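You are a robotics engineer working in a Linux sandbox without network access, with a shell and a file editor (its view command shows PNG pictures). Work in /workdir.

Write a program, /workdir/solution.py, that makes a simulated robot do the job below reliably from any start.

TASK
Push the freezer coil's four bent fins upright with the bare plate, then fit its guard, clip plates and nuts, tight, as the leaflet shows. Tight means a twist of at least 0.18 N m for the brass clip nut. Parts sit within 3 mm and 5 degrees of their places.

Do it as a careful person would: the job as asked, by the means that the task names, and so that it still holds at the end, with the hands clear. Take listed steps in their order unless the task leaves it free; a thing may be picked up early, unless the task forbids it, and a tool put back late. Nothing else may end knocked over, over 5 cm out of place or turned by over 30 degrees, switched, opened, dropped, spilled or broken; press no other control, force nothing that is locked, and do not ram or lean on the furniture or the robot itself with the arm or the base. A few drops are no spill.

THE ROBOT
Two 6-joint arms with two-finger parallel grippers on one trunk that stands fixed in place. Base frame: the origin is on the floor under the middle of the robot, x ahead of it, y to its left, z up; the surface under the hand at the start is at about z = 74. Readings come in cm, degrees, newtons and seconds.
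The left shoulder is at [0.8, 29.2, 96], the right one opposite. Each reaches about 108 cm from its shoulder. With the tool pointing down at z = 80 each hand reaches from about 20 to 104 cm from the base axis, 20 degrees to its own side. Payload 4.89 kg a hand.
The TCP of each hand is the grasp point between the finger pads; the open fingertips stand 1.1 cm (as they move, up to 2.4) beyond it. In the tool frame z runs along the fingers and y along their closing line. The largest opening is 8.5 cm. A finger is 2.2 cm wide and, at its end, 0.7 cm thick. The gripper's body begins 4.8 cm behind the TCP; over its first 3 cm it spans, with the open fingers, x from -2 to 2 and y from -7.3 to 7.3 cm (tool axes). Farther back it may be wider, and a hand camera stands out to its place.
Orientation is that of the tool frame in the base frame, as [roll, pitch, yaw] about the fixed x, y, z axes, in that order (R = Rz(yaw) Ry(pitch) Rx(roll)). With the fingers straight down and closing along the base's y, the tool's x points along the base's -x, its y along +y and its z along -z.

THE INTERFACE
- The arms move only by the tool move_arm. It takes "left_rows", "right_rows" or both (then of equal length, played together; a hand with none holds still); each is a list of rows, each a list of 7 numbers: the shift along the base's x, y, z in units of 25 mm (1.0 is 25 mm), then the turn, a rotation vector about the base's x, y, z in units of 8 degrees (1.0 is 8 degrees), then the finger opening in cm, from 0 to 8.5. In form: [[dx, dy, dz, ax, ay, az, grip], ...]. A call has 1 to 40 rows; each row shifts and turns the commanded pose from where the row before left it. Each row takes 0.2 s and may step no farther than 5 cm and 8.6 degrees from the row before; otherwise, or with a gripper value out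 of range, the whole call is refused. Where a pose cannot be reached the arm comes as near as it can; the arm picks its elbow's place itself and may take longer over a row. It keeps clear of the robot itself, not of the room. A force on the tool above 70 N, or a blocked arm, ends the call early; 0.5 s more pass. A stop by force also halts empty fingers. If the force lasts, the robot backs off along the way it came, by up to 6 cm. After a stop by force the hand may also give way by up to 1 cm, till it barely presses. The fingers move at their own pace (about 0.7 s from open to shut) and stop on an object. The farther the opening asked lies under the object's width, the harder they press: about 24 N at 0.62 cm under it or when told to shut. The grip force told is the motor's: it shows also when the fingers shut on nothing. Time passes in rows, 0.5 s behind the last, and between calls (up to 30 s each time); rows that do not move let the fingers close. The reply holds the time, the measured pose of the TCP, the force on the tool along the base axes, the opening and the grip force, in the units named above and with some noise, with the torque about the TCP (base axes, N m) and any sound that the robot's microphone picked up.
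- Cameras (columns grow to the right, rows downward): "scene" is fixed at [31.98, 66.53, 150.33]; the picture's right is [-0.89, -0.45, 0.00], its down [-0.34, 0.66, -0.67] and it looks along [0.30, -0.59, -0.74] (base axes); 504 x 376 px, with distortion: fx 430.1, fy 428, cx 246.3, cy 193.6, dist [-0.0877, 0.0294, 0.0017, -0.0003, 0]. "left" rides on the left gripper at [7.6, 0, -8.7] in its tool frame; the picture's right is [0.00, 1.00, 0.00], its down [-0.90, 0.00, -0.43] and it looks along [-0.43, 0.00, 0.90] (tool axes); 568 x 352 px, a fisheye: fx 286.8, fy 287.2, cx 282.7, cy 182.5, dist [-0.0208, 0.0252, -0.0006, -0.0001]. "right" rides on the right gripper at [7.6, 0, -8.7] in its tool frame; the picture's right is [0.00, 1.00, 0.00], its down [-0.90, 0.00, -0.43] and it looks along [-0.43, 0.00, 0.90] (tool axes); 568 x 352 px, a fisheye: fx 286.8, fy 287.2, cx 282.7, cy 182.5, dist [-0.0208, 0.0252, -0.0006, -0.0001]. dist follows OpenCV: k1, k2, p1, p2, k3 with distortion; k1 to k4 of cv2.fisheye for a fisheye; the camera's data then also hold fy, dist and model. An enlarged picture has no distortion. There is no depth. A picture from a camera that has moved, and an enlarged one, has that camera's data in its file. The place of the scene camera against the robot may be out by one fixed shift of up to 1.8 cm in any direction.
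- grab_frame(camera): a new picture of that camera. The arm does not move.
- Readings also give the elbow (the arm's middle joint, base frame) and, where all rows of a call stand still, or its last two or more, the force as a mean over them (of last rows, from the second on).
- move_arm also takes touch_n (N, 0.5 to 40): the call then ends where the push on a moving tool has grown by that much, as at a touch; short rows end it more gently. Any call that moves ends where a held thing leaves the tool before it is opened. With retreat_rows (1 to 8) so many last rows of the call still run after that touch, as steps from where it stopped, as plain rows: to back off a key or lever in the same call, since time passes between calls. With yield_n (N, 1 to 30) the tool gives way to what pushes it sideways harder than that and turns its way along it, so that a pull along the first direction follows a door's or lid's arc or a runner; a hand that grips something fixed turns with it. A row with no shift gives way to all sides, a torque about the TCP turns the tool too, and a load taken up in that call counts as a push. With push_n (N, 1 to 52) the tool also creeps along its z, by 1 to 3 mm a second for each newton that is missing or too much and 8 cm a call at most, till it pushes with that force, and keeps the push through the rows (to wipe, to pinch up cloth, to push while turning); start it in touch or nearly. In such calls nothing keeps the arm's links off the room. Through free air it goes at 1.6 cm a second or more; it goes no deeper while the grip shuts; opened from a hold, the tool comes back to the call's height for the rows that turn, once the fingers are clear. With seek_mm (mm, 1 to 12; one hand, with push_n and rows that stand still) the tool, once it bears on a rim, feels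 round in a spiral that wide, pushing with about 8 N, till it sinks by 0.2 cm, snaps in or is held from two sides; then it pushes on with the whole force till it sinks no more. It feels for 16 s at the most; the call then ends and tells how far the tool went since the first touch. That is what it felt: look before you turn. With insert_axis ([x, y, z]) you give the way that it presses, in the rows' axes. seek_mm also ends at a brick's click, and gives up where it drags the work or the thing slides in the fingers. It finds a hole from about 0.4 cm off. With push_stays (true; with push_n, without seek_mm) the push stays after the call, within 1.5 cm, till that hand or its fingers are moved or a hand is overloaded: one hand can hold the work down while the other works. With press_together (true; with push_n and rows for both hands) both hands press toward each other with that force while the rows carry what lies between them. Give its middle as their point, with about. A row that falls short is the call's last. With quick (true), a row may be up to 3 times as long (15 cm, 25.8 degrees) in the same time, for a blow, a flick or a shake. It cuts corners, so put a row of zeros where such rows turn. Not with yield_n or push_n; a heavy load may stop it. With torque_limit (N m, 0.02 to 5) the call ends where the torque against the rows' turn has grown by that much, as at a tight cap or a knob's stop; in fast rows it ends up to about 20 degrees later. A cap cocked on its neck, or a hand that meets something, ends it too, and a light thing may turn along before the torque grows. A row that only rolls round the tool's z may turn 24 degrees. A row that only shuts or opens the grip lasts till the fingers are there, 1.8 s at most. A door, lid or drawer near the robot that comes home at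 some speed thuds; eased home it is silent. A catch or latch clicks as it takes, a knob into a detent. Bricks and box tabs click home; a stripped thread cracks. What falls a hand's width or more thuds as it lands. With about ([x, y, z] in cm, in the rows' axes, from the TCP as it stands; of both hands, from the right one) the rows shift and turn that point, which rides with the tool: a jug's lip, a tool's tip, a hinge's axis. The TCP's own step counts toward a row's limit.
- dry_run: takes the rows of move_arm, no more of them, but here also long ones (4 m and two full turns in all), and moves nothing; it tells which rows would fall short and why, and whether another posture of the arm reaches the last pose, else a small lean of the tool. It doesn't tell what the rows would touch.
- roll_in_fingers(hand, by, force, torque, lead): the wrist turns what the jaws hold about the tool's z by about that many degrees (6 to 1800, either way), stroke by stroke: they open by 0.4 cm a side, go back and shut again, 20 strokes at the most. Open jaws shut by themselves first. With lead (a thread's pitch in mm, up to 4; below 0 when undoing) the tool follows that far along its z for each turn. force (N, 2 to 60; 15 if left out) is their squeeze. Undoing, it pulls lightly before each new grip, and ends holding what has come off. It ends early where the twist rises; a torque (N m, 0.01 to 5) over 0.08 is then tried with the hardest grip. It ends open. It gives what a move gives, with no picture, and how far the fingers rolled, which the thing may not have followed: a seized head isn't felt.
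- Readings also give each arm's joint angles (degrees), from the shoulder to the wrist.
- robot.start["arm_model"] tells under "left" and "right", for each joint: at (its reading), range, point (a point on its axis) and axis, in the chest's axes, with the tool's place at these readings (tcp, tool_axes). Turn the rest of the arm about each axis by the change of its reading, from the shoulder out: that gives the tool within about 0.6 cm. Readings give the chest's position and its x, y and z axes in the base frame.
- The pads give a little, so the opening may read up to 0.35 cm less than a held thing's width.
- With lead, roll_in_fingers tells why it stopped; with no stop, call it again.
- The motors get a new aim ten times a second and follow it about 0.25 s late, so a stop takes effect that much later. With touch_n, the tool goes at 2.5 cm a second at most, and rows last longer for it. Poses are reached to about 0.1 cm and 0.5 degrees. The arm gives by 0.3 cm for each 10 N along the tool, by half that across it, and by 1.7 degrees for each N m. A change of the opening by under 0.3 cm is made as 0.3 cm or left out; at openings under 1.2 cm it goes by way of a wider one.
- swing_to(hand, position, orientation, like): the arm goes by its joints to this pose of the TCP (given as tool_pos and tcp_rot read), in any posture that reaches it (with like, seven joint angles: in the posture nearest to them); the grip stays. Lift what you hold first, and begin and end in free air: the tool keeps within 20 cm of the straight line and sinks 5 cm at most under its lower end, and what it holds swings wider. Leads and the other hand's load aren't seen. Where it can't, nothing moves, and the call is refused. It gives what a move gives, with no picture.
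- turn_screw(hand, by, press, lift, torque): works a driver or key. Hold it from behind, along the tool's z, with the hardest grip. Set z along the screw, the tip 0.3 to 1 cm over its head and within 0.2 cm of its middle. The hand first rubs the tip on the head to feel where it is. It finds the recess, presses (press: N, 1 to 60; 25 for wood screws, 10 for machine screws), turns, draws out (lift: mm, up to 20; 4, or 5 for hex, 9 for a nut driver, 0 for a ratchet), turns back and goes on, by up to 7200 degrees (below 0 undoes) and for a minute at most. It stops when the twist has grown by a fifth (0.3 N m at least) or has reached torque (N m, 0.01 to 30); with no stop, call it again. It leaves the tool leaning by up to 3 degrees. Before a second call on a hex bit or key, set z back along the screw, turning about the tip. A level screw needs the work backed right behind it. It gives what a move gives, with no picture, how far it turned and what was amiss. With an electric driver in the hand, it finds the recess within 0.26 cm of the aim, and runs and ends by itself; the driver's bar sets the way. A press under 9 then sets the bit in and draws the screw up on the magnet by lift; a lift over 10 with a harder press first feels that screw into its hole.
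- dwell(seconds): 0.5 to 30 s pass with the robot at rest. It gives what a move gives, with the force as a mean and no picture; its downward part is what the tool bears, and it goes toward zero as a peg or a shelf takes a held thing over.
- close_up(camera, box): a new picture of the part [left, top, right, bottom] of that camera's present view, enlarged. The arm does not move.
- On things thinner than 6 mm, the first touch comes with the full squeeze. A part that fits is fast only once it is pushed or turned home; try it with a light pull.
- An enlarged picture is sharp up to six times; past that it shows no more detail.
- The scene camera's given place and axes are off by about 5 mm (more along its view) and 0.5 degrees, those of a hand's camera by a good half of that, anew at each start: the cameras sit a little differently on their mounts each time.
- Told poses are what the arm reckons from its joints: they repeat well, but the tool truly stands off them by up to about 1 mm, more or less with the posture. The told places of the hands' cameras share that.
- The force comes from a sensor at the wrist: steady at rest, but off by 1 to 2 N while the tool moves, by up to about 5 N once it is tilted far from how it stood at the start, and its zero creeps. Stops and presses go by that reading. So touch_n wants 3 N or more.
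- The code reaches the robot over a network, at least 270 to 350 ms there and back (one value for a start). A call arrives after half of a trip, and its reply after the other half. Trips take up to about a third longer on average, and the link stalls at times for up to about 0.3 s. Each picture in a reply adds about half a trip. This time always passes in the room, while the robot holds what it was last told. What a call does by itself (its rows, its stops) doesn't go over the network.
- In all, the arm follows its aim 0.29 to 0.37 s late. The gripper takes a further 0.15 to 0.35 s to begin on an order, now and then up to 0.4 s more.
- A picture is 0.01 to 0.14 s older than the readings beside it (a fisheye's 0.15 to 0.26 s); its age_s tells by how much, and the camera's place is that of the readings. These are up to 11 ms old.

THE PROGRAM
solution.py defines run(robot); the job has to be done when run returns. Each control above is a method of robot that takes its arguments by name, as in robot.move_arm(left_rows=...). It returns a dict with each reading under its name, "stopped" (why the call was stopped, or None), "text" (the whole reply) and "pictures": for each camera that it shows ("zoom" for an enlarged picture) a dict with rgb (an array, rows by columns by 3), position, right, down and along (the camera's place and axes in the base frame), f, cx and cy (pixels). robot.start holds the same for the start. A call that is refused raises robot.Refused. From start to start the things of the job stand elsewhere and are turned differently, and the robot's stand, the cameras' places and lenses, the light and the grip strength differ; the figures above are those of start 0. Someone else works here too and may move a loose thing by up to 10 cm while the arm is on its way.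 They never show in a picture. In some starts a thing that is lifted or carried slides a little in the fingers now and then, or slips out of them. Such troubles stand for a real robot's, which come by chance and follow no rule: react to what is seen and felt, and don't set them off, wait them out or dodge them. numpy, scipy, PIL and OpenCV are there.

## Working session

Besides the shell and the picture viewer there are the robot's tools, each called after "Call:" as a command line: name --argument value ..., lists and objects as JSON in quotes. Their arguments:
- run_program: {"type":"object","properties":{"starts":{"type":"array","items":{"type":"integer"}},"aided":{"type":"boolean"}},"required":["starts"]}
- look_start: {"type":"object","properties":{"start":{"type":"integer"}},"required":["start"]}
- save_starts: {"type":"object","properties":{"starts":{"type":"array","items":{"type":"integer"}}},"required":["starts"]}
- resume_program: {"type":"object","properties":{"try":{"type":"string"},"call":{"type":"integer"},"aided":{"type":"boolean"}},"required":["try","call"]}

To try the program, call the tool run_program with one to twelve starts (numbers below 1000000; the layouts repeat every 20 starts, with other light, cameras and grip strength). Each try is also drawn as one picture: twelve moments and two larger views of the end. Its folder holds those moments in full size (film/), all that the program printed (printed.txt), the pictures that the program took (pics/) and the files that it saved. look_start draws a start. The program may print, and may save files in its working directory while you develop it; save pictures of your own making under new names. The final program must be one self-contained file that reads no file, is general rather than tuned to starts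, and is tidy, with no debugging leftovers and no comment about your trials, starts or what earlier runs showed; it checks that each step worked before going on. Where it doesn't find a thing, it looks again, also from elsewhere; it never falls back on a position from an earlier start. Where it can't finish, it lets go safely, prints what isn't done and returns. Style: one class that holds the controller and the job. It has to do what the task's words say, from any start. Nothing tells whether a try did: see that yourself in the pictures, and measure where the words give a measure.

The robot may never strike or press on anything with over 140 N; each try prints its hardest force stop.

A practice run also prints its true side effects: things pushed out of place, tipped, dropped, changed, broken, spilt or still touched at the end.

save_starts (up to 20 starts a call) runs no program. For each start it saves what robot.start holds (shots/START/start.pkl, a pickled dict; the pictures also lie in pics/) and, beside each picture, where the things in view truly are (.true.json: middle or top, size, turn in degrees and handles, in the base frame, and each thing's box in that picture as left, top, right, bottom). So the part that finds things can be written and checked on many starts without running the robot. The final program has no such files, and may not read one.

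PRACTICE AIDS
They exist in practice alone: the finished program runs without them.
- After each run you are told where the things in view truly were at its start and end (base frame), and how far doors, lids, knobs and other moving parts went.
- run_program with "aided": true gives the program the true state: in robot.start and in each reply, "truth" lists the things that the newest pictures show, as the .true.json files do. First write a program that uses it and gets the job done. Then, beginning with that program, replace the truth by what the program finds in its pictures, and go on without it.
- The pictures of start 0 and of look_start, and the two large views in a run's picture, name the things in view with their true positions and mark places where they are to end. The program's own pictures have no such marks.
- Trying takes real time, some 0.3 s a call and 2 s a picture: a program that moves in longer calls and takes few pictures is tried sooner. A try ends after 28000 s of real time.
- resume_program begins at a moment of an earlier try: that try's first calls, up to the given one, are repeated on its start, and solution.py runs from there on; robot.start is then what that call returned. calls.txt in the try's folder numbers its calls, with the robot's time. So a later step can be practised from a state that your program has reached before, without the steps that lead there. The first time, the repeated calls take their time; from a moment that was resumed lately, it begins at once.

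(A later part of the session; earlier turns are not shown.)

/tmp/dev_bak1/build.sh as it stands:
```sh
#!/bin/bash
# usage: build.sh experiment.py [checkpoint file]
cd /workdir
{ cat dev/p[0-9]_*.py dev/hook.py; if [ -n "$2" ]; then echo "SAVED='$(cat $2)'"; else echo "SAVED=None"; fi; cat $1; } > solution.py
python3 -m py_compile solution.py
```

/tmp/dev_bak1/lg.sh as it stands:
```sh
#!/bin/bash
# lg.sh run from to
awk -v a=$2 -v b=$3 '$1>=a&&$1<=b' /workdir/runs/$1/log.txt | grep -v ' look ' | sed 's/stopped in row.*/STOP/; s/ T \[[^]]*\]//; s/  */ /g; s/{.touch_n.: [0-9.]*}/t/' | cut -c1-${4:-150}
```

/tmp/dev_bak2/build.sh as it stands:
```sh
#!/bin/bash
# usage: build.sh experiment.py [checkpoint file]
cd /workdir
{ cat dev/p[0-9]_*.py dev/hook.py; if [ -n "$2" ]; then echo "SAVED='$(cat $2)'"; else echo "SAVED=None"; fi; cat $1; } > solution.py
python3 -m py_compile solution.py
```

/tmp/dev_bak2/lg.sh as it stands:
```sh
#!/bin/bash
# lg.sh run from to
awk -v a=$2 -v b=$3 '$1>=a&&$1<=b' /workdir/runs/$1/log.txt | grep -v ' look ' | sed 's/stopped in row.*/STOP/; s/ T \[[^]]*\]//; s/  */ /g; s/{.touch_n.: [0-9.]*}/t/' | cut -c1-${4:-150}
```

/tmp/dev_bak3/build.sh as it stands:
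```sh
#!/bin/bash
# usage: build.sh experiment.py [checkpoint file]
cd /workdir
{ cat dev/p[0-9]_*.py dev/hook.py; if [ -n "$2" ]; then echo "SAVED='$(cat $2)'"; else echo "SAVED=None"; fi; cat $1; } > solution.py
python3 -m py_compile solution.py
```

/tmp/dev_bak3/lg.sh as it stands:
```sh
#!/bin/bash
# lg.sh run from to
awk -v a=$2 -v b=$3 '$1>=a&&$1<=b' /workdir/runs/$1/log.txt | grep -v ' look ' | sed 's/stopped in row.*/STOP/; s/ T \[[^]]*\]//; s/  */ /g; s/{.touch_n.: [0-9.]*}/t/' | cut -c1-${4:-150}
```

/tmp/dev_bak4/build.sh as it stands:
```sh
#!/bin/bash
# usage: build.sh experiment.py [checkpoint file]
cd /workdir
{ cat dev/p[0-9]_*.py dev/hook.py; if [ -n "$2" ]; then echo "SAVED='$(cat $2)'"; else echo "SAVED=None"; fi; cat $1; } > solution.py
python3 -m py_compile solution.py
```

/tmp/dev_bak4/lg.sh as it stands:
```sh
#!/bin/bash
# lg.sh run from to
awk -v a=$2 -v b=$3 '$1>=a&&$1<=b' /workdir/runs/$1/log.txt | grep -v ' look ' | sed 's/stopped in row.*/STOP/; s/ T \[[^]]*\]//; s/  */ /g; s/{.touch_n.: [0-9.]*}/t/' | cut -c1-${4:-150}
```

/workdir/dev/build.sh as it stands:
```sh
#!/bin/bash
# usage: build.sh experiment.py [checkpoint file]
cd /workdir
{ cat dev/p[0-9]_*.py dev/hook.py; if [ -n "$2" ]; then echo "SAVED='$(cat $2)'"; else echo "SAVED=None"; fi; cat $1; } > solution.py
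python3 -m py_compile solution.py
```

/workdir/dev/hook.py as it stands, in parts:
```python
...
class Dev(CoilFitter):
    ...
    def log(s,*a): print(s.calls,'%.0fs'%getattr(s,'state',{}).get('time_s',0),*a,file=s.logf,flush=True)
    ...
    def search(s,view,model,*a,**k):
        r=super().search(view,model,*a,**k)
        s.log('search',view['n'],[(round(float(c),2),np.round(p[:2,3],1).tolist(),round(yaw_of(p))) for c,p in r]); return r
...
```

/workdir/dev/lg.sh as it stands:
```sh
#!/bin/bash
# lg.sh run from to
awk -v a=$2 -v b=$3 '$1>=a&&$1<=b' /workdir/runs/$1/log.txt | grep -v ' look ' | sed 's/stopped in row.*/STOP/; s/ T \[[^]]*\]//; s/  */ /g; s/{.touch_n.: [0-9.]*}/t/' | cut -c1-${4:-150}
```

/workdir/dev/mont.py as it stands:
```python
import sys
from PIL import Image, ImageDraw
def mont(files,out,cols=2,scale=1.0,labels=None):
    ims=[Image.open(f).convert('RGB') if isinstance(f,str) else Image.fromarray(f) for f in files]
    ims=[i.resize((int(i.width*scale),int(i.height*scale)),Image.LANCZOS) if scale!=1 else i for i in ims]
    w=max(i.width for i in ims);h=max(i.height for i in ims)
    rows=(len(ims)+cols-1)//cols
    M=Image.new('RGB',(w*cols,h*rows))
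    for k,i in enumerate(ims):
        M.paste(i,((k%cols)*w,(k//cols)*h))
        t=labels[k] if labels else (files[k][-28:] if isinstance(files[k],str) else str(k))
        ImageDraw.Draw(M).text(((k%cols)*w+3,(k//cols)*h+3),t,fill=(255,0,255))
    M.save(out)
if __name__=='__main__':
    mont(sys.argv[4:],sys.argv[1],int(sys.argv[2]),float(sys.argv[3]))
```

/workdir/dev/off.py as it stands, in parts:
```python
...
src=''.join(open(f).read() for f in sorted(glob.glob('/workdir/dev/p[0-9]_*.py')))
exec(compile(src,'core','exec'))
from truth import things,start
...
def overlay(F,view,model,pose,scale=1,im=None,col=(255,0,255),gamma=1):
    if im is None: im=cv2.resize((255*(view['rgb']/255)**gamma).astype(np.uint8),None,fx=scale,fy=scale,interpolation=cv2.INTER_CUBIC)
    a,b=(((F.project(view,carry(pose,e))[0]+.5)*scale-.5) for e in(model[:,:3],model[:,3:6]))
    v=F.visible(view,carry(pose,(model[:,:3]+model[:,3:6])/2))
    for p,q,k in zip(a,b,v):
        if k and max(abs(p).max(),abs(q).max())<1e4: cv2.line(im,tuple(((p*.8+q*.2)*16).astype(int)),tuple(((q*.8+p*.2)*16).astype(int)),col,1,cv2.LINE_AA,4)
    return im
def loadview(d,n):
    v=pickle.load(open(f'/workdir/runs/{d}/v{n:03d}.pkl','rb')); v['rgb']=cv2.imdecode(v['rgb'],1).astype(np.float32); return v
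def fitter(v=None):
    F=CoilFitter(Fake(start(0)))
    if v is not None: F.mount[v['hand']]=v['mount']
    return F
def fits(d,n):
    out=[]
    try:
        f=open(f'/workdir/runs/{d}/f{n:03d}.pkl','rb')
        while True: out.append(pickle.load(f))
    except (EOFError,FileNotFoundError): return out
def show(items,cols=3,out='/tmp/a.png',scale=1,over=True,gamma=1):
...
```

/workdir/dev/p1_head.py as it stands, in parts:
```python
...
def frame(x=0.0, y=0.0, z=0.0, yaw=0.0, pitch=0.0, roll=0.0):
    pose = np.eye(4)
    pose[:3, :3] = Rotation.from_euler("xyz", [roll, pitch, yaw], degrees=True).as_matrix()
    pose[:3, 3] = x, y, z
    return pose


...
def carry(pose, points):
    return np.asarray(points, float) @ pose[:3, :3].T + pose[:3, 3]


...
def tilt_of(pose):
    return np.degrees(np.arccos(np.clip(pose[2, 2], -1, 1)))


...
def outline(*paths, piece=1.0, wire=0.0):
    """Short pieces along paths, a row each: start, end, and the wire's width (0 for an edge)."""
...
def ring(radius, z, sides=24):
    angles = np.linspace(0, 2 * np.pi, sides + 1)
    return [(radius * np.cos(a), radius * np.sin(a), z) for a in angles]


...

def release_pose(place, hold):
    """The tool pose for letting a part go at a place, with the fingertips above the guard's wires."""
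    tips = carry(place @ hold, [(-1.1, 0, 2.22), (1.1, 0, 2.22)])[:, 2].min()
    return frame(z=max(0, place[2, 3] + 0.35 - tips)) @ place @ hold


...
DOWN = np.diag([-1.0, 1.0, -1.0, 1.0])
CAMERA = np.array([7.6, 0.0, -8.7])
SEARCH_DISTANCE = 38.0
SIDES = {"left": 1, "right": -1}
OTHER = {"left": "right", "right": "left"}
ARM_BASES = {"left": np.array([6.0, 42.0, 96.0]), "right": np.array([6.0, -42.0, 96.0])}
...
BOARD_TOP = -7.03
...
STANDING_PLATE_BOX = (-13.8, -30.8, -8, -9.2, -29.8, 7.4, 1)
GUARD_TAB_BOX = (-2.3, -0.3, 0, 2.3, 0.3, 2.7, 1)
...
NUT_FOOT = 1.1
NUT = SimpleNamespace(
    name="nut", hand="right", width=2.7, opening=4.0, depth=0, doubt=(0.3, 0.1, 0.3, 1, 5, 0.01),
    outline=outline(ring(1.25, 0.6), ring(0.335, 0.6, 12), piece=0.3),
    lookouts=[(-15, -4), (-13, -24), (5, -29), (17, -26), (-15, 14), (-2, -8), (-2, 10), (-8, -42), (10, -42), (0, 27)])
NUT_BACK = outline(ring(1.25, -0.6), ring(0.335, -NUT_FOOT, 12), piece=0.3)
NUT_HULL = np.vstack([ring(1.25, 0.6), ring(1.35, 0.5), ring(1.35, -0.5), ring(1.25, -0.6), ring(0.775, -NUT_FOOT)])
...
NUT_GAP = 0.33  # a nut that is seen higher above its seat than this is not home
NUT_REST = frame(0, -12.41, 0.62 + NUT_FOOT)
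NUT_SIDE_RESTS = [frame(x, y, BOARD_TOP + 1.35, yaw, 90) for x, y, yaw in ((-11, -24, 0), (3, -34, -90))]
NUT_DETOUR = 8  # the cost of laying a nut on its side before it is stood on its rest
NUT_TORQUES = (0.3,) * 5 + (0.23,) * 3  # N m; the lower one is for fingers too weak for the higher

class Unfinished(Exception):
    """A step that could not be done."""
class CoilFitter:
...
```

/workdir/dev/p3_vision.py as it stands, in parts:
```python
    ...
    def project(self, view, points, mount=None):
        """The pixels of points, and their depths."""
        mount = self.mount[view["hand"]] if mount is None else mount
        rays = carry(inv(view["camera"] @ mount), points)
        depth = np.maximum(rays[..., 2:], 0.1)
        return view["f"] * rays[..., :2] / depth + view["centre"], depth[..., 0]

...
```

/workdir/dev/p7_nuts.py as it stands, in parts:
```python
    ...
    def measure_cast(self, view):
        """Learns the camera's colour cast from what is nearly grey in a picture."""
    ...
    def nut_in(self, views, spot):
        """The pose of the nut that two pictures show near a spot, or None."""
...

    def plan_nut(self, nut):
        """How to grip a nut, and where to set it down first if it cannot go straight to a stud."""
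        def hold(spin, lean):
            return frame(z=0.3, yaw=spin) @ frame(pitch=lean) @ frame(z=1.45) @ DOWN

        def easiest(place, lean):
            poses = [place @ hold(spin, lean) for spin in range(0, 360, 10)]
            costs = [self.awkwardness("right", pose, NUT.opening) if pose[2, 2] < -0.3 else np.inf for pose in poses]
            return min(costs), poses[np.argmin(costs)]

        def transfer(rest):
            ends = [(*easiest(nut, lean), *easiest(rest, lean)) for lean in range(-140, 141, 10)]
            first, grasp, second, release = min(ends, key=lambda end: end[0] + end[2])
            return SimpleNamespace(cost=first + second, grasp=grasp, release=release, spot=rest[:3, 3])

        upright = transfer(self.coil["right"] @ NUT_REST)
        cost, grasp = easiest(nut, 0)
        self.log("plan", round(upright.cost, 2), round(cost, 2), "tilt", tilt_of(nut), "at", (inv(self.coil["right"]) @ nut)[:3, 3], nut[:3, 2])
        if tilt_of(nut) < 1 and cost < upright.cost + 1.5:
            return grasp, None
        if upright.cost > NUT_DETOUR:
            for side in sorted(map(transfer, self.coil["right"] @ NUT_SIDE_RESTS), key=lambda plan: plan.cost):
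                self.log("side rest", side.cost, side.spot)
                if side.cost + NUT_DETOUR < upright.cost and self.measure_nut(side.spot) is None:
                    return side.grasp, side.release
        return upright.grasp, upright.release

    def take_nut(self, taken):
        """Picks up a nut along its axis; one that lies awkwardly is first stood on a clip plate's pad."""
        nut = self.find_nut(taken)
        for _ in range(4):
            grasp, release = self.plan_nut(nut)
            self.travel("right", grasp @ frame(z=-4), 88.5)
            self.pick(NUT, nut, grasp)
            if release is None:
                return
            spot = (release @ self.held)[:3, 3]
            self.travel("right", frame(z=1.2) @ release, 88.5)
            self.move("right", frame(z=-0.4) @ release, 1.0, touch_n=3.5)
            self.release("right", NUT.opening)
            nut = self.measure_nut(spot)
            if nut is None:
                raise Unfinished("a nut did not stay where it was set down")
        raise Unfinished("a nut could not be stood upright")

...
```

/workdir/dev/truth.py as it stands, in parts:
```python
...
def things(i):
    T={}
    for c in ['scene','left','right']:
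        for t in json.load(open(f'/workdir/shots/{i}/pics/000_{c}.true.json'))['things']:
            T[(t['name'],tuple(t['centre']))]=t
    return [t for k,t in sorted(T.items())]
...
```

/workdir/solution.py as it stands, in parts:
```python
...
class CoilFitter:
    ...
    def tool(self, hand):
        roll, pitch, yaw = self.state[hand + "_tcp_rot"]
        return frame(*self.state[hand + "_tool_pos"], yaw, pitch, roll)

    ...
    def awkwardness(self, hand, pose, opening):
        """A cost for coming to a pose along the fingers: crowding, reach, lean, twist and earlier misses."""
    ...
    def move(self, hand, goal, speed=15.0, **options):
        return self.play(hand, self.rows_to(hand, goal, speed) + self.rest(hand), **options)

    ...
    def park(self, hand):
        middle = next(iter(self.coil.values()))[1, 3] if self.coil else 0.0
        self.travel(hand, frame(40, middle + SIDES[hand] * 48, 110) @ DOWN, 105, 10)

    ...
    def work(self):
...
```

View /tmp/a.png

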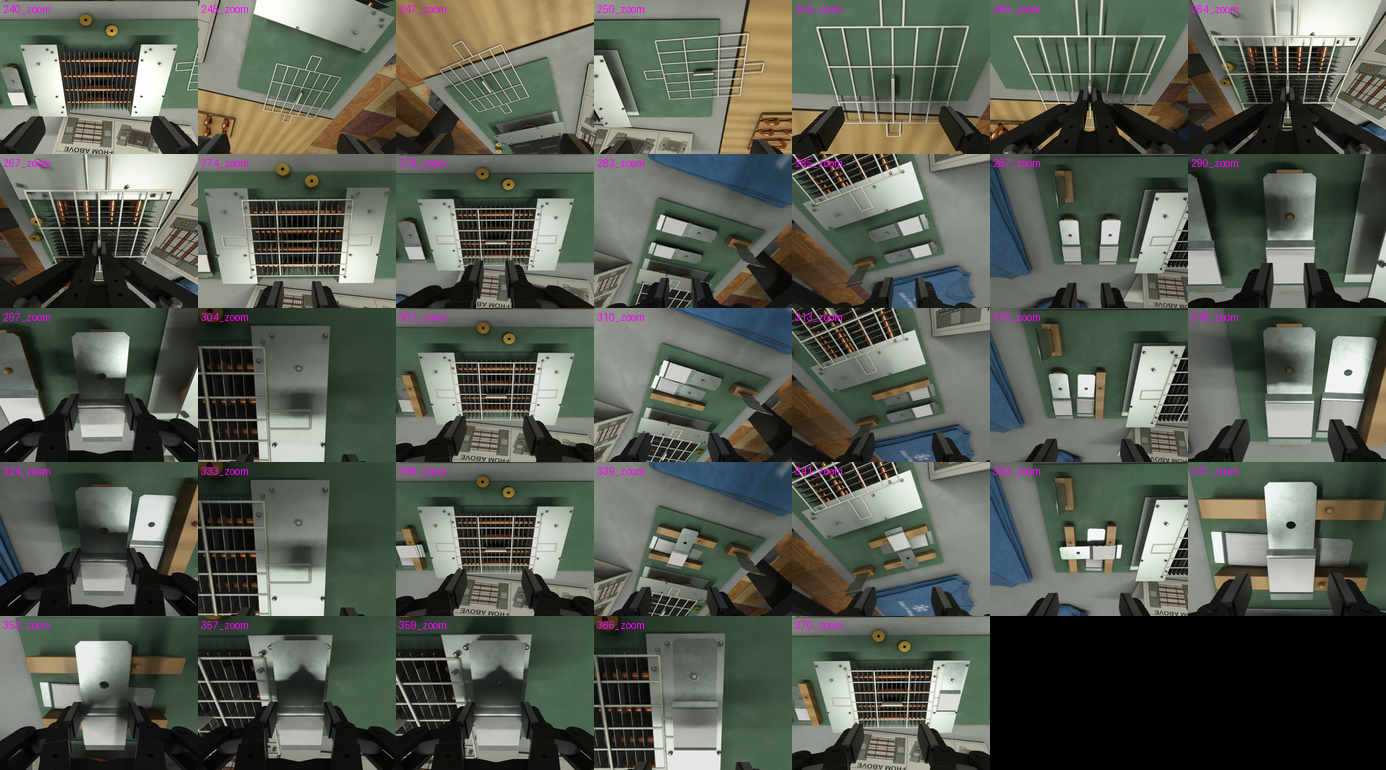

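```bash
cd /workdir; cp solution.py /tmp/final_027.py; python3 - <<'E'
def rep(p,a,b):
    s=open(p).read(); assert s.count(a)==1,(p,a); open(p,'w').write(s.replace(a,b))
p='dev/p7_nuts.py'; s=open(p).read()
a=s.index("    def plan_nut"); b=s.index("    def take_nut")
s=s[:a]+'''    def nut_grasps(self, nut):
        """For each lean against a nut's axis, the cost and the tool pose of the easiest grasp."""
        grasps = {}
        for lean in range(-170, 181, 10):
            poses = [nut @ frame(yaw=spin) @ nut_hold(lean) for spin in range(0, 360, 10)]
            costs = [self.awkwardness("right", pose, NUT.opening) if pose[2, 2] < -0.3 else np.inf for pose in poses]
            grasps[lean] = min(costs), poses[np.argmin(costs)]
        return grasps

    def plan_nut(self, nut):
        """How to grip a nut, and where to set it down next if it cannot go straight to a stud."""
        def next_stage(grasps):
            plans = [(cost + ends[lean][0] + later, grasp, ends[lean][1])
                     for ends, later in stages for lean, (cost, grasp) in grasps.items()]
            return min(plans, key=lambda plan: plan[0])

        grasps, stages = self.nut_grasps(nut), []
        for rest in NUT_RESTS:
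            ends = self.nut_grasps(self.coil["right"] @ rest)
            stages.append((ends, 1.5 + (next_stage(ends)[0] if stages else 0)))
        cost, grasp, release = next_stage(grasps)
        if tilt_of(nut) < 1 and grasps[0][0] < cost:
            (cost, grasp), release = grasps[0], None
        self.log("plan", round(cost, 2), np.array([s[1] for s in stages]), "tilt", round(tilt_of(nut)), "at", (inv(self.coil["right"]) @ nut)[:3, 3], nut[:3, 2], "grasp", grasp[:3, 2], release is not None and (release[:3, 2], round(tilt_of(release @ inv(grasp) @ nut))))
        if cost > TOO_AWKWARD + stages[-1][1]:
            raise Unfinished("a nut lies where the fingers cannot get at it")
        return grasp, release

'''+s[b:]
s=s.replace("one that lies awkwardly is first stood on a clip plate's pad.","one that lies awkwardly is first turned upright on a clip plate's pad.").replace("        for _ in range(4):\n            grasp, release","        for _ in range(6):\n            grasp, release")
open(p,'w').write(s)
p='dev/p1_head.py'; s=open(p).read()
a=s.index("NUT_REST = "); b=s.index("NUT_TORQUES")
s=s[:a]+'''# A nut is turned over on the right clip plate's pad; from each of these rests it goes to an earlier one.
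NUT_RESTS = [frame(0, -12.41, 0.62 + height, yaw, pitch)
             for height, yaw, pitch in ((NUT_FOOT, 0, 0), (1.35, -90, 90), (1.35, 180, 90), (0.6, 0, 180))]
'''+s[b:]
s=s.replace('''def release_pose(place, hold):''','''def nut_hold(lean):
    """A hold on a nut's head that leans from its axis; from the collar's side the fingertips stop short of its top."""
    hold = frame(z=0.3, pitch=lean) @ frame(z=1.45) @ DOWN
    return frame(z=(0.5 - carry(hold, FINGERTIPS)[:, 2].max()) * (abs(lean) > 100)) @ hold


def release_pose(place, hold):''')
s=s.replace("carry(place @ hold, [(-1.1, 0, 2.22), (1.1, 0, 2.22)])","carry(place @ hold, FINGERTIPS)")
s=s.replace("CAMERA = np.array([7.6, 0.0, -8.7])\n","CAMERA = np.array([7.6, 0.0, -8.7])\nFINGERTIPS = [(-1.1, 0, 2.22), (1.1, 0, 2.22)]\nTOO_AWKWARD = 12  # no grasp that costs more is tried\n")
open(p,'w').write(s)
open('dev/hook.py','a').write('''def dev_fresh(robot,**k):
    class R:
        start={**robot.dwell(seconds=0.5),'pictures':{h:robot.grab_frame(camera=h)['pictures'][h] for h in SIDES}}
        def __getattr__(r,n): return getattr(robot,n)
    s=Dev(R()); s.__dict__.update(k); s.calls+=3; s.bent=[]; s.boxes|={STANDING_PLATE_BOX,GUARD_TAB_BOX}
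    s.move('right',frame(z=max(0,100-s.tool('right')[2,3]))@s.tool('right'))
    try: s.work()
    except Stop: s.park('left'); s.park('right'); print('STOP')
    print(s.calls,s.state['time_s'])
''')
E
cat > /tmp/t3.py <<'E'
exec(open('/workdir/dev/off.py').read())
import base64,sys
CoilFitter.log=lambda s,*a: print('   ',*a)
F=fitter(); d=pickle.loads(base64.b64decode(open('runs/025_start107/ck_6.txt').read())); F.__dict__.update(d)
for i in (4,7,8,11,13,14):
    T=things(i); co=[t for t in T if t['name']=='freezer coil'][0]
    c=frame(*co['centre'][:2],81.9,(co['yaw']+45)%90-45); F.coil['right']=c
    print(i); t=time.time()
    for n in (frame(-14.5,-3,BOARD_TOP+0.6,0,180),NUT_RESTS[3]):
        try: F.plan_nut(c@n)
        except Unfinished as e: print(e)
    print(time.time()-t)
E
timeout 500 python3 /tmp/t3.py | sed 's/np.float64//g'
```

```text
4
    plan 11.81 [ 1.5   6.24  6.18 10.96] tilt 180 at [-14.5   -3.    -6.43] [ 0. -0. -1.] grasp [ 0.37 -0.67 -0.64] (array([-0.01, -0.64, -0.77]), 90)
    plan 9.46 [ 1.5   6.24  6.18 10.96] tilt 180 at [ -0.   -12.41   1.22] [ 0. -0. -1.] grasp [ 0.61  0.21 -0.77] (array([-0.01, -0.77, -0.64]), 90)
6.459034204483032
7
    plan 13.14 [ 1.5   6.24  6.22 10.94] tilt 180 at [-14.5   -3.    -6.43] [ 0.  0. -1.] grasp [ 0.22  0.26 -0.94] (array([ 0.27,  0.22, -0.94]), 180)
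    plan 9.44 [ 1.5   6.24  6.22 10.94] tilt 180 at [  0.   -12.41   1.22] [ 0.  0. -1.] grasp [ 0.5   0.4  -0.77] (array([ 0.12, -0.76, -0.64]), 90)
6.435002088546753
8
    plan 10.02 [ 1.5   6.27  6.25 11.03] tilt 180 at [-14.5   -3.    -6.43] [ 0. -0. -1.] grasp [ 0.68  0.35 -0.64] (array([-0.14, -0.63, -0.77]), 90)
    plan 9.53 [ 1.5   6.27  6.25 11.03] tilt 180 at [ -0.   -12.41   1.22] [ 0. -0. -1.] grasp [ 0.71 -0.3  -0.64] (array([-0.14, -0.63, -0.77]), 90)
6.340545177459717
11
    plan 10.56 [ 1.5   6.25  6.21 10.94] tilt 180 at [-14.5   -3.    -6.43] [ 0. -0. -1.] grasp [ 0.33 -0.55 -0.77] (array([-0.12, -0.76, -0.64]), 90)
    plan 9.44 [ 1.5   6.25  6.21 10.94] tilt 180 at [  0.   -12.41   1.22] [ 0. -0. -1.] grasp [ 0.6   0.23 -0.77] (array([-0.12, -0.76, -0.64]), 90)
6.513797760009766
13
    plan 11.81 [ 1.5   6.24  6.2  10.95] tilt 180 at [-14.5   -3.    -6.43] [ 0. -0. -1.] grasp [ 0.29 -0.71 -0.64] (array([-0.09, -0.64, -0.77]), 90)
    plan 9.45 [ 1.5   6.24  6.2  10.95] tilt 180 at [  0.   -12.41   1.22] [ 0. -0. -1.] grasp [ 0.63  0.13 -0.77] (array([-0.11, -0.76, -0.64]), 90)
6.548486232757568
14
    plan 10.02 [ 1.5   6.26  6.22 10.97] tilt 180 at [-14.5   -3.    -6.43] [ 0. -0. -1.] grasp [ 0.72  0.25 -0.64] (array([-0.12, -0.63, -0.77]), 90)
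    plan 9.47 [ 1.5   6.26  6.22 10.97] tilt 180 at [  0.   -12.41   1.22] [ 0. -0. -1.] grasp [ 0.63  0.1  -0.77] (array([-0.15, -0.75, -0.64]), 90)
6.788155794143677
```

```bash
cd /workdir; cat > dev/pc.py <<'E'
import sys,glob,os
d=sys.argv[1]
pics=sorted(int(os.path.basename(f).split('_')[0]) for f in glob.glob(f'/workdir/runs/{d}/pics/*_zoom.png'))
calls=[int(l.split()[0]) for l in open(f'/workdir/runs/{d}/calls.txt') if 'close_up' in l]
m=dict(zip(pics,calls)); print(len(pics),len(calls),[(p,m.get(int(p))) for p in sys.argv[2:]])
E
python3 dev/pc.py 027_start211 330; python3 dev/pc.py 027_start204 330 343; python3 dev/pc.py 027_start209 370
cat > /tmp/e.py <<'E'

def run(robot): dev_fresh(robot, skip=(3,4,5,6), last=7)
E
dev/build.sh /tmp/e.py
```

```text
149 149 [('330', 283)]
127 127 [('330', 283), ('343', 295)]
130 130 [('370', 320)]
```

Call:
resume_program --try "027_start211" --call 283

```text
start 211: the program ran to its end; ended at 1236 s after 156 calls; force stops 0; side effects: none; picture: runs/028_start211/film.png
truly, at the start (base frame, cm): wire guard middle [51.3, 26.4, 76.2], turned -9.0 degrees; padded clip plate middle [49.5, -21.9, 78.0], turned -9.0 degrees; padded clip plate middle [48.1, -30.8, 78.0], turned -9.0 degrees; brass clip nut middle [48.1, -35.5, 75.7], turned 117.0 degrees; brass clip nut middle [33.3, 3.0, 75.7], turned -36.0 degrees; first bent freezer fin middle [46.1, 5.1, 80.7], turned to 22.0 degrees (shut 0.0, open 33.0); standing bare plate middle [33.8, -28.3, 82.1], turned 81.0 degrees; second bent freezer fin middle [54.2, 0.4, 80.7], turned to 22.0 degrees (shut 0.0, open 33.0); third bent freezer fin middle [46.3, -1.4, 80.7], turned to 22.0 degrees (shut 0.0, open 33.0); freezer coil middle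 [49.8, -0.2, 78.9], turned -99.0 degrees; fourth bent freezer fin middle [52.5, -6.0, 80.7], turned to 22.0 degrees (shut 0.0, open 33.0); green kit board middle [47.3, 0.1, 76.2], turned -99.0 degrees; freezer coil leaflet middle [77.6, -1.1, 87.3], turned -101.0 degrees; folded work shirt middle [41.4, -57.0, 76.9], turned -98.0 degrees; folded work shirt middle [43.2, -56.8, 74.9], turned -100.0 degrees
truly, at the end (base frame, cm): wire guard middle [49.7, -0.2, 83.2], turned -99.0 degrees; padded clip plate middle [48.5, 12.5, 82.2], turned -9.0 degrees; padded clip plate middle [45.0, -12.0, 82.2], turned -9.0 degrees; brass clip nut middle [48.1, -35.5, 75.7], turned 117.0 degrees; brass clip nut middle [45.6, 12.9, 82.9], turned 140.0 degrees; folded work shirt middle [41.4, -57.0, 76.9], turned -98.0 degrees; standing bare plate middle [33.9, -28.3, 82.1], turned 81.0 degrees; folded work shirt middle [43.2, -56.8, 74.9], turned -100.0 degrees
truly, parts that move: first bent freezer fin turns from 0 (shut) to 33 (open) degrees: 22 at the start, -0.9 to 22 on the way, -0.9 at the end; second bent freezer fin turns from 0 (shut) to 33 (open) degrees: 22 at the start, -0.8 to 22 on the way, -0.8 at the end; third bent freezer fin turns from 0 (shut) to 33 (open) degrees: 22 at the start, 0.1 to 22 on the way, 0.1 at the end; fourth bent freezer fin turns from 0 (shut) to 33 (open) degrees: 22 at the start, 0.3 to 22 on the way, 0.3 at the end
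Mishap: the fingers missed the nut.
STOP
156 1236.3
```

```bash
cd /workdir; grep "plan \|MISHAP\|nut height\|nut short\|CHECK" runs/028_start211/log.txt | cut -c1-220
```

```text
31 768s CHECKPOINT 1
53 814s CHECKPOINT 2
68 844s plan 11.55 [ 1.5   6.25  6.2  10.95] tilt 178 at [-15.24   4.37  -6.3 ] [ 0.03  0.01 -1.  ] grasp [ 0.2  -0.29 -0.94] (array([-0.32, -0.12, -0.94]), 180)
72 863s MISHAP the fingers missed the nut
90 902s plan 10.04 [ 1.5   6.25  6.2  10.95] tilt 179 at [-14.36  -2.51  -6.31] [ 0.01  0.02 -1.  ] grasp [ 0.33 -0.54 -0.78] (array([-0.12, -0.76, -0.64]), 90)
106 956s plan 4.76 [ 1.5   6.25  6.2  10.95] tilt 90 at [ -0.07 -12.32   2.12] [-0.13 -0.99 -0.  ] grasp [ 0.13  0.63 -0.76] (array([-0.58, -0.5 , -0.64]), 0)
122 1003s plan 0.0 [ 1.5   6.25  6.2  10.95] tilt 0 at [ -0.04 -12.55   1.84] [-0.  0.  1.] grasp [ 0. -0. -1.] False
135 1035s nut short 0.1624070629543141
140 1111s nut height 0.46581513478417946 False
145 1187s nut height 0.18941802323013235 False
150 1222s nut height 0.1290394928041394 True
153 1226s CHECKPOINT 7
```

```bash
cd /workdir; dev/lg.sh 028_start211 68 76 190; dev/lg.sh 028_start211 90 103 190 | grep -v "fit\|plan"
```

```text
68 844s fit NUT [20, 21] share 0.71 at [35.4 6.43 75.57] yaw -90.73 step [-0. 0.03 -0.01] [-3.06 0.27 -0. ] 
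68 844s fit NUT [20, 21] share 0.71 at [35.39 6.43 75.58] yaw 0.00 step [-0.01 -0. 0.01] [ 0. -0. 0.] 
68 844s fit NUT [20, 21] share 0.71 at [35.4 6.43 75.57] yaw 0.00 step [ 0.03 0. -0.01] [ 0.31 -1.02 -0. ] 
68 844s fit NUT [20, 21] share 0.71 at [35.39 6.43 75.58] yaw 0.00 step [-0.01 -0. 0. ] [ 0. -0. 0.] 
68 844s fit NUT_BACK [20, 21] share 0.79 at [35.41 6.43 75.56] yaw 89.27 step [-0.01 -0.04 0.03] [-2.38 -0.39 -0. ] 
68 844s fit NUT [20, 21] share 0.72 at [35.4 6.43 75.57] yaw 91.59 step [-0. -0.01 0.01] [ 1.21 0.19 -0. ] 
68 844s fit NUT [20, 21] share 0.71 at [35.39 6.43 75.58] yaw 0.00 step [-0.01 -0. 0. ] [ 0. -0. 0.] 
68 844s fit NUT [20, 21] share 0.71 at [35.4 6.43 75.57] yaw 0.00 step [ 0.01 -0. 0.01] [ 0.31 -1.02 -0. ] 
68 844s fit NUT [20, 21] share 0.71 at [35.39 6.43 75.58] yaw 0.00 step [-0.01 -0. 0. ] [ 0. -0. 0.] 
68 844s fit NUT_BACK [20, 21] share 0.78 at [35.41 6.43 75.56] yaw -88.41 step [0. 0.02 0.01] [ 0.29 -0.11 -0. ] 
68 844s fit NUT_BACK [20, 21] share 0.78 at [35.41 6.43 75.55] yaw -87.99 step [-0. 0.02 -0.02] [ 1.63 0.29 -0. ] 
68 844s fit NUT [20, 21] share 0.71 at [35.4 6.43 75.57] yaw 0.00 step [ 0.01 -0.01 0.04] [ 0.31 -1.02 -0. ] 
68 844s fit NUT [20, 21] share 0.71 at [35.39 6.43 75.58] yaw 0.00 step [-0.01 -0. 0. ] [ 0. -0. 0.] 
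68 844s fit NUT [20, 21] share 0.71 at [35.4 6.43 75.57] yaw 92.02 step [-0.01 -0.01 0.03] [ 1.95 -0.13 -0. ] 
68 844s fit NUT [20, 21] share 0.71 at [35.39 6.43 75.58] yaw 0.00 step [-0.01 -0. 0. ] [ 0. -0. 0.] 
68 844s plan 11.55 [ 1.5 6.25 6.2 10.95] tilt 178 at [-15.24 4.37 -6.3 ] [ 0.03 0.01 -1. ] grasp [ 0.2 -0.29 -0.94] (array([-0.32, -0.12, -0.94]), 180)
69 844s . move r [34.2 7.95 93.15] [-177.7 -20.4 -61.4] F [0.0, -0.3, 0.1] op 4.04 0.1 
70 854s . move r [34.29 8. 81.22] [-177.7 -20.4 -61.4] F [0.0, -0.6, 0.5] op 4.04 0.1 
71 857s . move r t [35.11 6.86 77.46] [-177.7 -20.4 -61.4] F [0.3, -0.1, 0.7] op 4.04 0.0 
72 861s . move r [35.09 6.88 77.59] [-177.9 -20.4 -61.4] F [-2.9, -1.1, 4.0] op 2.04 0.8 
72 863s MISHAP the fingers missed the nut
73 863s . move r [35.12 6.89 77.6 ] [-177.9 -20.4 -61.4] F [0.1, -0.7, 0.3] op 3.44 0.1 
74 866s . move r [34.36 8.06 81.2 ] [-177.9 -20.4 -61.4] F [0.4, -0.6, -0.6] op 3.44 0.0 
75 868s . move r [33.71 8.88 88.03] [-177.9 -20.4 -61.3] F [0.1, -0.2, -0.4] op 3.44 0.1 
76 871s . move r [ 33.79 8.91 104.09] [-177.9 -20.4 -61.4] F [0.0, -0.7, -0.3] op 3.44 0.0 
91 902s . move r [33.79 2.39 93.12] [178.8 39.3 119.5] F [0.2, -0.8, 0.4] op 4.04 0.1 
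92 914s . move r [33.32 2.45 80.56] [178.9 39.4 119.6] F [0.0, -1.2, 0.9] op 4.04 0.0 
93 916s . move r t [34.75 0.32 77.45] [178.8 39.3 119.6] F [0.2, -0.5, 0.6] op 4.04 0.1 
94 920s . move r [34.75 0.33 77.46] [178.9 39.3 119.6] F [0.2, -0.5, 0.6] op 2.68 25.7 
95 923s . move r [34.74 0.31 79.95] [178.9 39.3 119.6] F [0.3, -0.7, -0.7] op 2.68 25.7 
96 926s . move r [34.73 0.36 88.51] [178.9 39.3 119.6] F [0.0, -1.4, -0.7] op 2.68 25.3 
97 928s . move r [ 48.12 -10.49 88.53] [-179.8 -49.8 -98.6] F [-1.1, -1.8, 0.5] op 2.68 25.6 
98 935s . move r [ 48.11 -10.5 85.93] [-179.8 -49.8 -98.7] F [-1.2, -1.9, 1.4] op 2.68 25.4 
99 937s . move r t [ 48.14 -10.5 84.92] [-179.8 -49.9 -98.6] F [-1.4, -2.1, 3.0] op 2.68 25.2 STOP
100 939s . move r [ 48.14 -10.51 84.92] [-179.8 -49.9 -98.6] F [-1.2, -1.9, 1.3] op 3.96 0.0 
101 942s . move r [48.55 -7.48 87.44] [-179.8 -49.9 -98.6] F [-0.8, -1.9, 0.7] op 3.96 0.0 
102 944s . move r [ 48.54 -7.47 101.04] [-179.8 -49.8 -98.6] F [-1.4, -1.7, 0.9] op 3.96 0.2 
103 947s . move r [ 41.66 -15.31 100.99] [-179.7 6.1 -158.8] F [0.7, 0.1, 0.3] op 3.96 0.1 
```

```bash
cd /workdir; cat > /tmp/t4.py <<'E'
exec(open('/workdir/dev/off.py').read())
d='028_start211'; ims=[]
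P=[P for name,m,P in fits(d,21) if name=='NUT_BACK'][0]
for n in (20,21):
    v=loadview(d,n); F=fitter(v)
    m=np.vstack([NUT_BACK,outline(ring(0.775,-1.1),piece=0.3)])
    im=overlay(F,v,m,P,scale=2); c=(F.project(v,P[:3,3])[0]*2).astype(int); ims.append(im[max(0,c[1]-300):c[1]+300,max(0,c[0]-300):c[0]+300])
mont(ims,'/tmp/a.png',2)
E
python3 /tmp/t4.py
```

```text
(no output)
```

View /tmp/a.png

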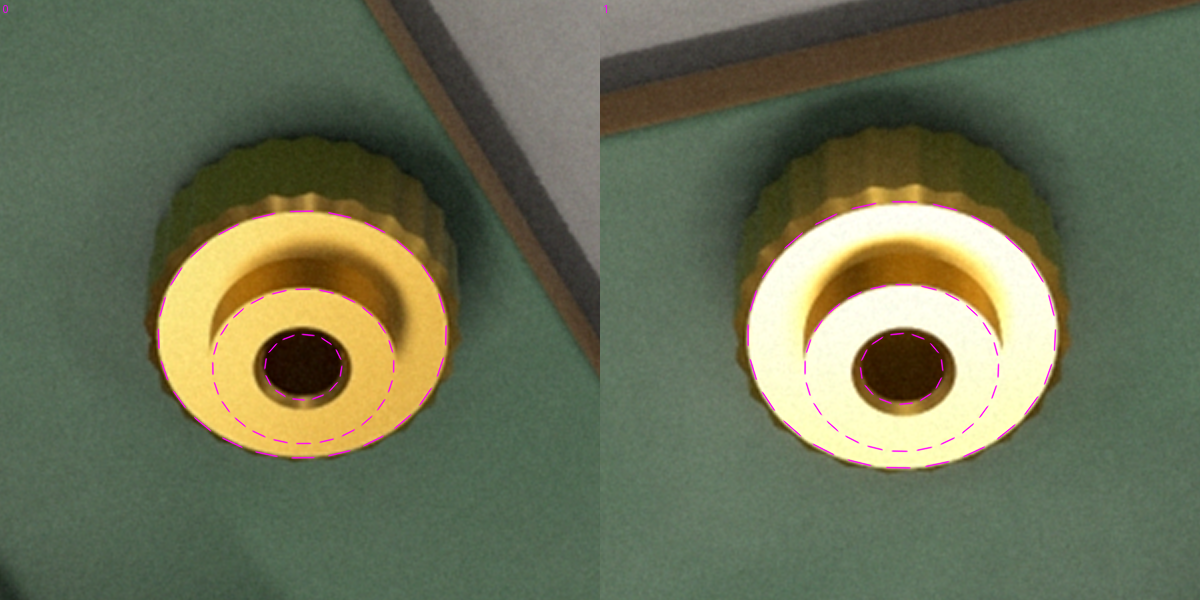

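```bash
cd /workdir; sed -i 's/ring(0.335, -NUT_FOOT, 12)/ring(0.42, -NUT_FOOT, 12)/' dev/p1_head.py; cat > /tmp/t5.py <<'E'
exec(open('/workdir/dev/off.py').read())
import re,sys
for d in sys.argv[1:]:
    L=open(f'runs/{d}/log.txt').read().split('\n'); looks=[]
    for l in L:
        m=re.search(r' look right (\d+)',l)
        if m: looks.append(int(m[1]))
        m=re.search(r' plan .* tilt (\S+) at \[([^]]*)\]',l)
        if m:
            vs=[loadview(d,n) for n in looks[-2:]]; F=fitter(vs[0]); c=vs[0]['coil']; F.coil['right']=c
            k=max(n for n in looks if loadview(d,n)['f']<500) ; F.measure_cast(loadview(d,k))
            res=[]; old=F.fit_nut_end
            def f(v,n):
                r=old(v,n); res.append(r); return r
            F.fit_nut_end=f
            P=F.nut_in(vs,carry(c,np.array(m[2].split(),float)))
            best=max(s for p,s in res); other=max([s for p,s in res if p[:3,2]@P[:3,2]<0.9]+[0])
            print(d,looks[-2:],'was',round(float(m[1])),m[2],'now',round(tilt_of(P)),(inv(c)@P)[:3,3],'%.2f vs %.2f'%(best,other),flush=True)
E
timeout 550 python3 /tmp/t5.py 028_start211 026_start107 025_start115 025_start117 025_start125 025_start114
```

```text
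028_start211 [20, 21] was 178 -15.24   4.37  -6.3  now 179 [-15.24   4.37  -6.29] 1.00 vs 0.71
028_start211 [25, 26] was 179 -14.36  -2.51  -6.31 now 179 [-14.36  -2.52  -6.29] 0.99 vs 0.71
028_start211 [27, 28] was 90  -0.07 -12.32   2.12 now 90 [ -0.09 -12.29   2.18] 0.94 vs 0.51
028_start211 [29, 30] was 0  -0.04 -12.55   1.84 now 0 [ -0.04 -12.55   1.84] 0.97 vs 0.56Traceback (most recent call last):
  File "/tmp/t5.py", line 17, in <module>
    best=max(s for p,s in res); other=max([s for p,s in res if p[:3,2]@P[:3,2]<0.9]+[0])
                                                                       ~^^^^^^
TypeError: 'NoneType' object is not subscriptable
```

```bash
cd /workdir; sed -i 's/^            best=max/            if P is None: print(d,looks[-2:],"NONE",[(round(tilt_of(p)),round(s,2)) for p,s in res]); continue\n            best=max/' /tmp/t5.py; timeout 550 python3 /tmp/t5.py 026_start107 025_start115 025_start117 025_start125 025_start114 | sed 's/np.float64//g'; python3 - <<'E'
exec(open('/workdir/dev/off.py').read())
show([('026_start107',n) for n in (65,66,67,68)],4,scale=0.6,over=False)
E
grep "look right" runs/026_start107/log.txt | head -8
```

```text
026_start107 [69, 70] NONE [(95, (0.5)), (0, (0.39)), (96, (0.44)), (6, (0.5)), (95, (0.44)), (8, (0.46)), (103, (0.42))]
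026_start107 [73, 74] was 90   2.85 -33.99  -5.58 now 90 [  2.85 -34.    -5.56] 0.86 vs 0.50
026_start107 [75, 76] was 0  -0.05 -12.23   1.84 now 0 [ -0.05 -12.23   1.84] 0.93 vs 0.53
026_start107 [87, 88] was 0 -15.25 -25.73  -5.79 now 0 [-15.25 -25.73  -5.79] 0.99 vs 0.67
025_start115 [64, 65] was 90 -18.88  -2.39  -6.44 now 90 [-18.88  -2.39  -6.44] 0.92 vs 0.51
025_start115 [66, 67] was 0  -0.06 -12.29   1.83 now 0 [ -0.06 -12.29   1.83] 0.85 vs 0.39
025_start115 [78, 79] was 0   2.35 -25.96  -5.85 now 0 [  2.35 -25.96  -5.85] 1.00 vs 0.69
025_start117 [65, 66] was 0  -4.57 -26.69  -5.85 now 0 [ -4.57 -26.69  -5.85] 0.99 vs 0.64
025_start117 [78, 79] was 88  13.85 -31.53  -6.62 now 88 [ 13.78 -31.54  -6.53] 0.61 vs 0.40
025_start117 [83, 84] was 88  19.82 -29.73  -6.71 now 90 [ 19.6  -29.69  -6.49] 0.65 vs 0.44
025_start117 [85, 86] was 0   0.1  -12.28   1.84 now 0 [  0.1  -12.28   1.84] 0.93 vs 0.39
025_start125 [69, 70] was 48 -18.05   3.13  -6.48 now 48 [-18.05   3.13  -6.48] 0.96 vs 0.33
025_start125 [71, 72] was 0   0.   -12.39   1.8  now 0 [  0.   -12.39   1.81] 0.99 vs 0.51
025_start125 [83, 84] was 0 -14.74 -25.31  -5.84 now 0 [-14.74 -25.31  -5.84] 1.00 vs 0.67
025_start114 [71, 72] was 0 -15.15  -7.83  -5.87 now 0 [-15.15  -7.83  -5.87] 1.00 vs 0.67
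025_start114 [83, 84] was 44 -18.19 -21.24  -6.6  now 44 [-18.19 -21.24  -6.59] 0.74 vs 0.57
025_start114 [85, 86] was 0  -0.03 -12.36   1.75 now 0 [ -0.03 -12.36   1.75] 0.93 vs 0.42
290 725s look right 66
294 733s look right 67
297 738s look right 68
300 745s look right 69
302 749s look right 70
305 760s look right 71
307 764s look right 72
321 801s look right 73Traceback (most recent call last):
  File "<stdin>", line 2, in <module>
  File "<string>", line 38, in show
  File "<string>", line 24, in loadview
FileNotFoundError: [Errno 2] No such file or directory: '/workdir/runs/026_start107/v065.pkl'
```

```bash
cd /workdir; cat > /tmp/t4.py <<'E'
exec(open('/workdir/dev/off.py').read())
ims=[]
for d,ns,at in (('026_start107',(69,70),(-19.56,-13.57,-6.4)),('025_start117',(78,79),(13.85,-31.53,-6.6)),('025_start117',(83,84),(19.7,-29.7,-6.6)),('025_start114',(83,84),(-18.2,-21.24,-6.6))):
  for n in ns:
    v=loadview(d,n); F=fitter(v); c=F.project(v,carry(v['coil'],at))[0].astype(int); im=v['rgb'].astype(np.uint8)
    ims.append(im[max(0,c[1]-150):c[1]+150,max(0,c[0]-150):c[0]+150])
mont(ims,'/tmp/a.png',4)
E
python3 /tmp/t4.py
```

```text
(no output)
```

View /tmp/a.png

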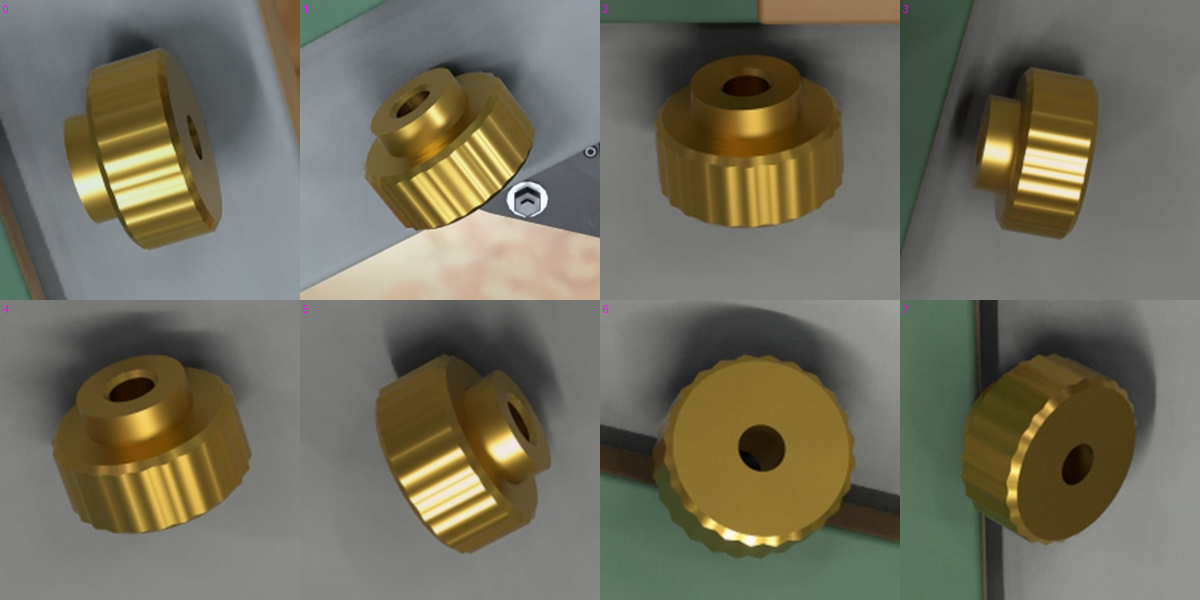

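```bash
cd /workdir; cat > /tmp/t6.py <<'E'
src0=open('/workdir/dev/off.py').read().replace("exec(compile(src,","src=src.replace('        return [nut, frame(*nut[:3, 3])]','        print(\"      sil\",round(tilt_of(nut)),(inv(self.coil[\"right\"])@nut)[:3,3],nut[:3,2],\"%.3f\"%miss,\"flip\",round(tilt_of(flipped)),\"%.3f\"%flipped_miss)\\n        return [nut, frame(*nut[:3, 3])]');exec(compile(src,")
t5=open('/tmp/t5.py').read().replace("exec(open('/workdir/dev/off.py').read())","exec(src0)")
exec(t5)
E
timeout 550 python3 /tmp/t6.py 026_start107 025_start115 025_start117 025_start114 028_start211| sed 's/np.float64//g; s/  */ /g'
```

```text
 sil 100 [-19.59 -13.51 -6.38] [-0.97 -0.19 -0.18] 0.182 flip 77 0.221
 sil 101 [-19.62 -13.51 -6.27] [-0.96 -0.21 -0.19] 0.195 flip 79 0.230
 sil 91 [-19.59 -13.39 -6.66] [-0.98 -0.19 -0.02] 0.197 flip 108 0.200
026_start107 [69, 70] NONE [(95, (0.5)), (0, (0.39)), (96, (0.44)), (6, (0.5)), (95, (0.44)), (8, (0.46)), (103, (0.42))]
 sil 87 [ 2.85 -33.96 -5.54] [ 0.14 -0.99 0.06] 0.018 flip 105 0.067
 sil 89 [ 2.85 -33.96 -5.55] [ 0.15 -0.99 0.02] 0.017 flip 102 0.070
 sil 92 [ 2.85 -33.92 -5.67] [ 0.19 -0.98 -0.03] 0.042 flip 95 0.084
026_start107 [73, 74] was 90 2.85 -33.99 -5.58 now 90 [ 2.85 -34. -5.56] 0.86 vs 0.50
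 sil 23 [ -0.05 -12.22 1.81] [-0.3 -0.24 0.92] 0.033 flip 157 0.033
026_start107 [75, 76] was 0 -0.05 -12.23 1.84 now 0 [ -0.05 -12.23 1.84] 0.93 vs 0.53
 sil 5 [-15.27 -25.72 -5.76] [-0.08 0.02 1. ] 0.027 flip 176 0.027
026_start107 [87, 88] was 0 -15.25 -25.73 -5.79 now 0 [-15.25 -25.73 -5.79] 0.99 vs 0.67
 sil 90 [-18.81 -2.39 -6.49] [-0.98 -0.19 0. ] 0.036 flip 96 0.068
025_start115 [64, 65] was 90 -18.88 -2.39 -6.44 now 90 [-18.88 -2.39 -6.44] 0.92 vs 0.51
 sil 137 [ -0.08 -12.28 1.87] [ 0.63 0.25 -0.73] 0.032 flip 41 0.034
 sil 148 [ -0.07 -12.27 1.92] [ 0.22 -0.48 -0.85] 0.056 flip 32 0.056
 sil 137 [ -0.01 -12.32 1.84] [-0.63 0.24 -0.73] 0.102 flip 40 0.114
025_start115 [66, 67] was 0 -0.06 -12.29 1.83 now 0 [ -0.06 -12.29 1.83] 0.85 vs 0.39
 sil 177 [ 2.33 -25.97 -5.82] [ 0.04 0.03 -1. ] 0.038 flip 3 0.038
025_start115 [78, 79] was 0 2.35 -25.96 -5.85 now 0 [ 2.35 -25.96 -5.85] 1.00 vs 0.69
 sil 4 [ -4.57 -26.69 -5.85] [-0.05 0.05 1. ] 0.028 flip 176 0.028
025_start117 [65, 66] was 0 -4.57 -26.69 -5.85 now 0 [ -4.57 -26.69 -5.85] 0.99 vs 0.64
 sil 88 [ 13.79 -31.57 -6.62] [0.98 0.21 0.04] 0.042 flip 82 0.073
 sil 86 [ 13.83 -31.58 -6.67] [0.98 0.19 0.08] 0.060 flip 84 0.089
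 sil 84 [ 13.92 -31.56 -6.83] [0.96 0.26 0.11] 0.109 flip 97 0.135
025_start117 [78, 79] was 88 13.85 -31.53 -6.62 now 88 [ 13.78 -31.54 -6.53] 0.61 vs 0.40
 sil 87 [ 19.63 -29.67 -6.54] [0.92 0.38 0.05] 0.034 flip 81 0.063
 sil 83 [ 19.71 -29.66 -6.62] [0.93 0.35 0.12] 0.077 flip 96 0.095
 sil 80 [ 19.86 -29.65 -6.83] [0.94 0.29 0.17] 0.116 flip 99 0.135
025_start117 [83, 84] was 88 19.82 -29.73 -6.71 now 90 [ 19.6 -29.69 -6.49] 0.65 vs 0.44
 sil 133 [ 0.11 -12.28 1.86] [-0.06 0.72 -0.69] 0.031 flip 44 0.032
025_start117 [85, 86] was 0 0.1 -12.28 1.84 now 0 [ 0.1 -12.28 1.84] 0.93 vs 0.39
 sil 175 [-15.16 -7.82 -5.84] [ 0.07 -0.04 -1. ] 0.037 flip 4 0.037
025_start114 [71, 72] was 0 -15.15 -7.83 -5.87 now 0 [-15.15 -7.83 -5.87] 1.00 vs 0.67
 sil 44 [-18.14 -21.23 -6.57] [-0.68 0.16 0.72] 0.030 flip 134 0.036
 sil 45 [-18.14 -21.22 -6.57] [-0.69 0.16 0.71] 0.031 flip 134 0.037
 sil 42 [-18.12 -21.2 -6.58] [-0.65 0.17 0.74] 0.044 flip 140 0.049
025_start114 [83, 84] was 44 -18.19 -21.24 -6.6 now 44 [-18.19 -21.24 -6.59] 0.74 vs 0.57
 sil 127 [ -0.06 -12.35 1.85] [ 0.19 0.77 -0.61] 0.051 flip 53 0.054
025_start114 [85, 86] was 0 -0.03 -12.36 1.75 now 0 [ -0.03 -12.36 1.75] 0.93 vs 0.42
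 sil 176 [-15.27 4.36 -6.28] [ 0.07 0. -1. ] 0.027 flip 4 0.027
028_start211 [20, 21] was 178 -15.24 4.37 -6.3 now 179 [-15.24 4.37 -6.29] 1.00 vs 0.71
 sil 176 [-14.36 -2.54 -6.28] [ 0.01 0.07 -1. ] 0.023 flip 3 0.023
028_start211 [25, 26] was 179 -14.36 -2.51 -6.31 now 179 [-14.36 -2.52 -6.29] 0.99 vs 0.71
 sil 94 [ -0.04 -12.27 2.08] [-0.09 -0.99 -0.07] 0.081 flip 87 0.106
028_start211 [27, 28] was 90 -0.07 -12.32 2.12 now 90 [ -0.09 -12.29 2.18] 0.94 vs 0.51
 sil 159 [ -0.02 -12.56 1.81] [ 0.34 0.13 -0.93] 0.036 flip 21 0.036
028_start211 [29, 30] was 0 -0.04 -12.55 1.84 now 0 [ -0.04 -12.55 1.84] 0.97 vs 0.56
```

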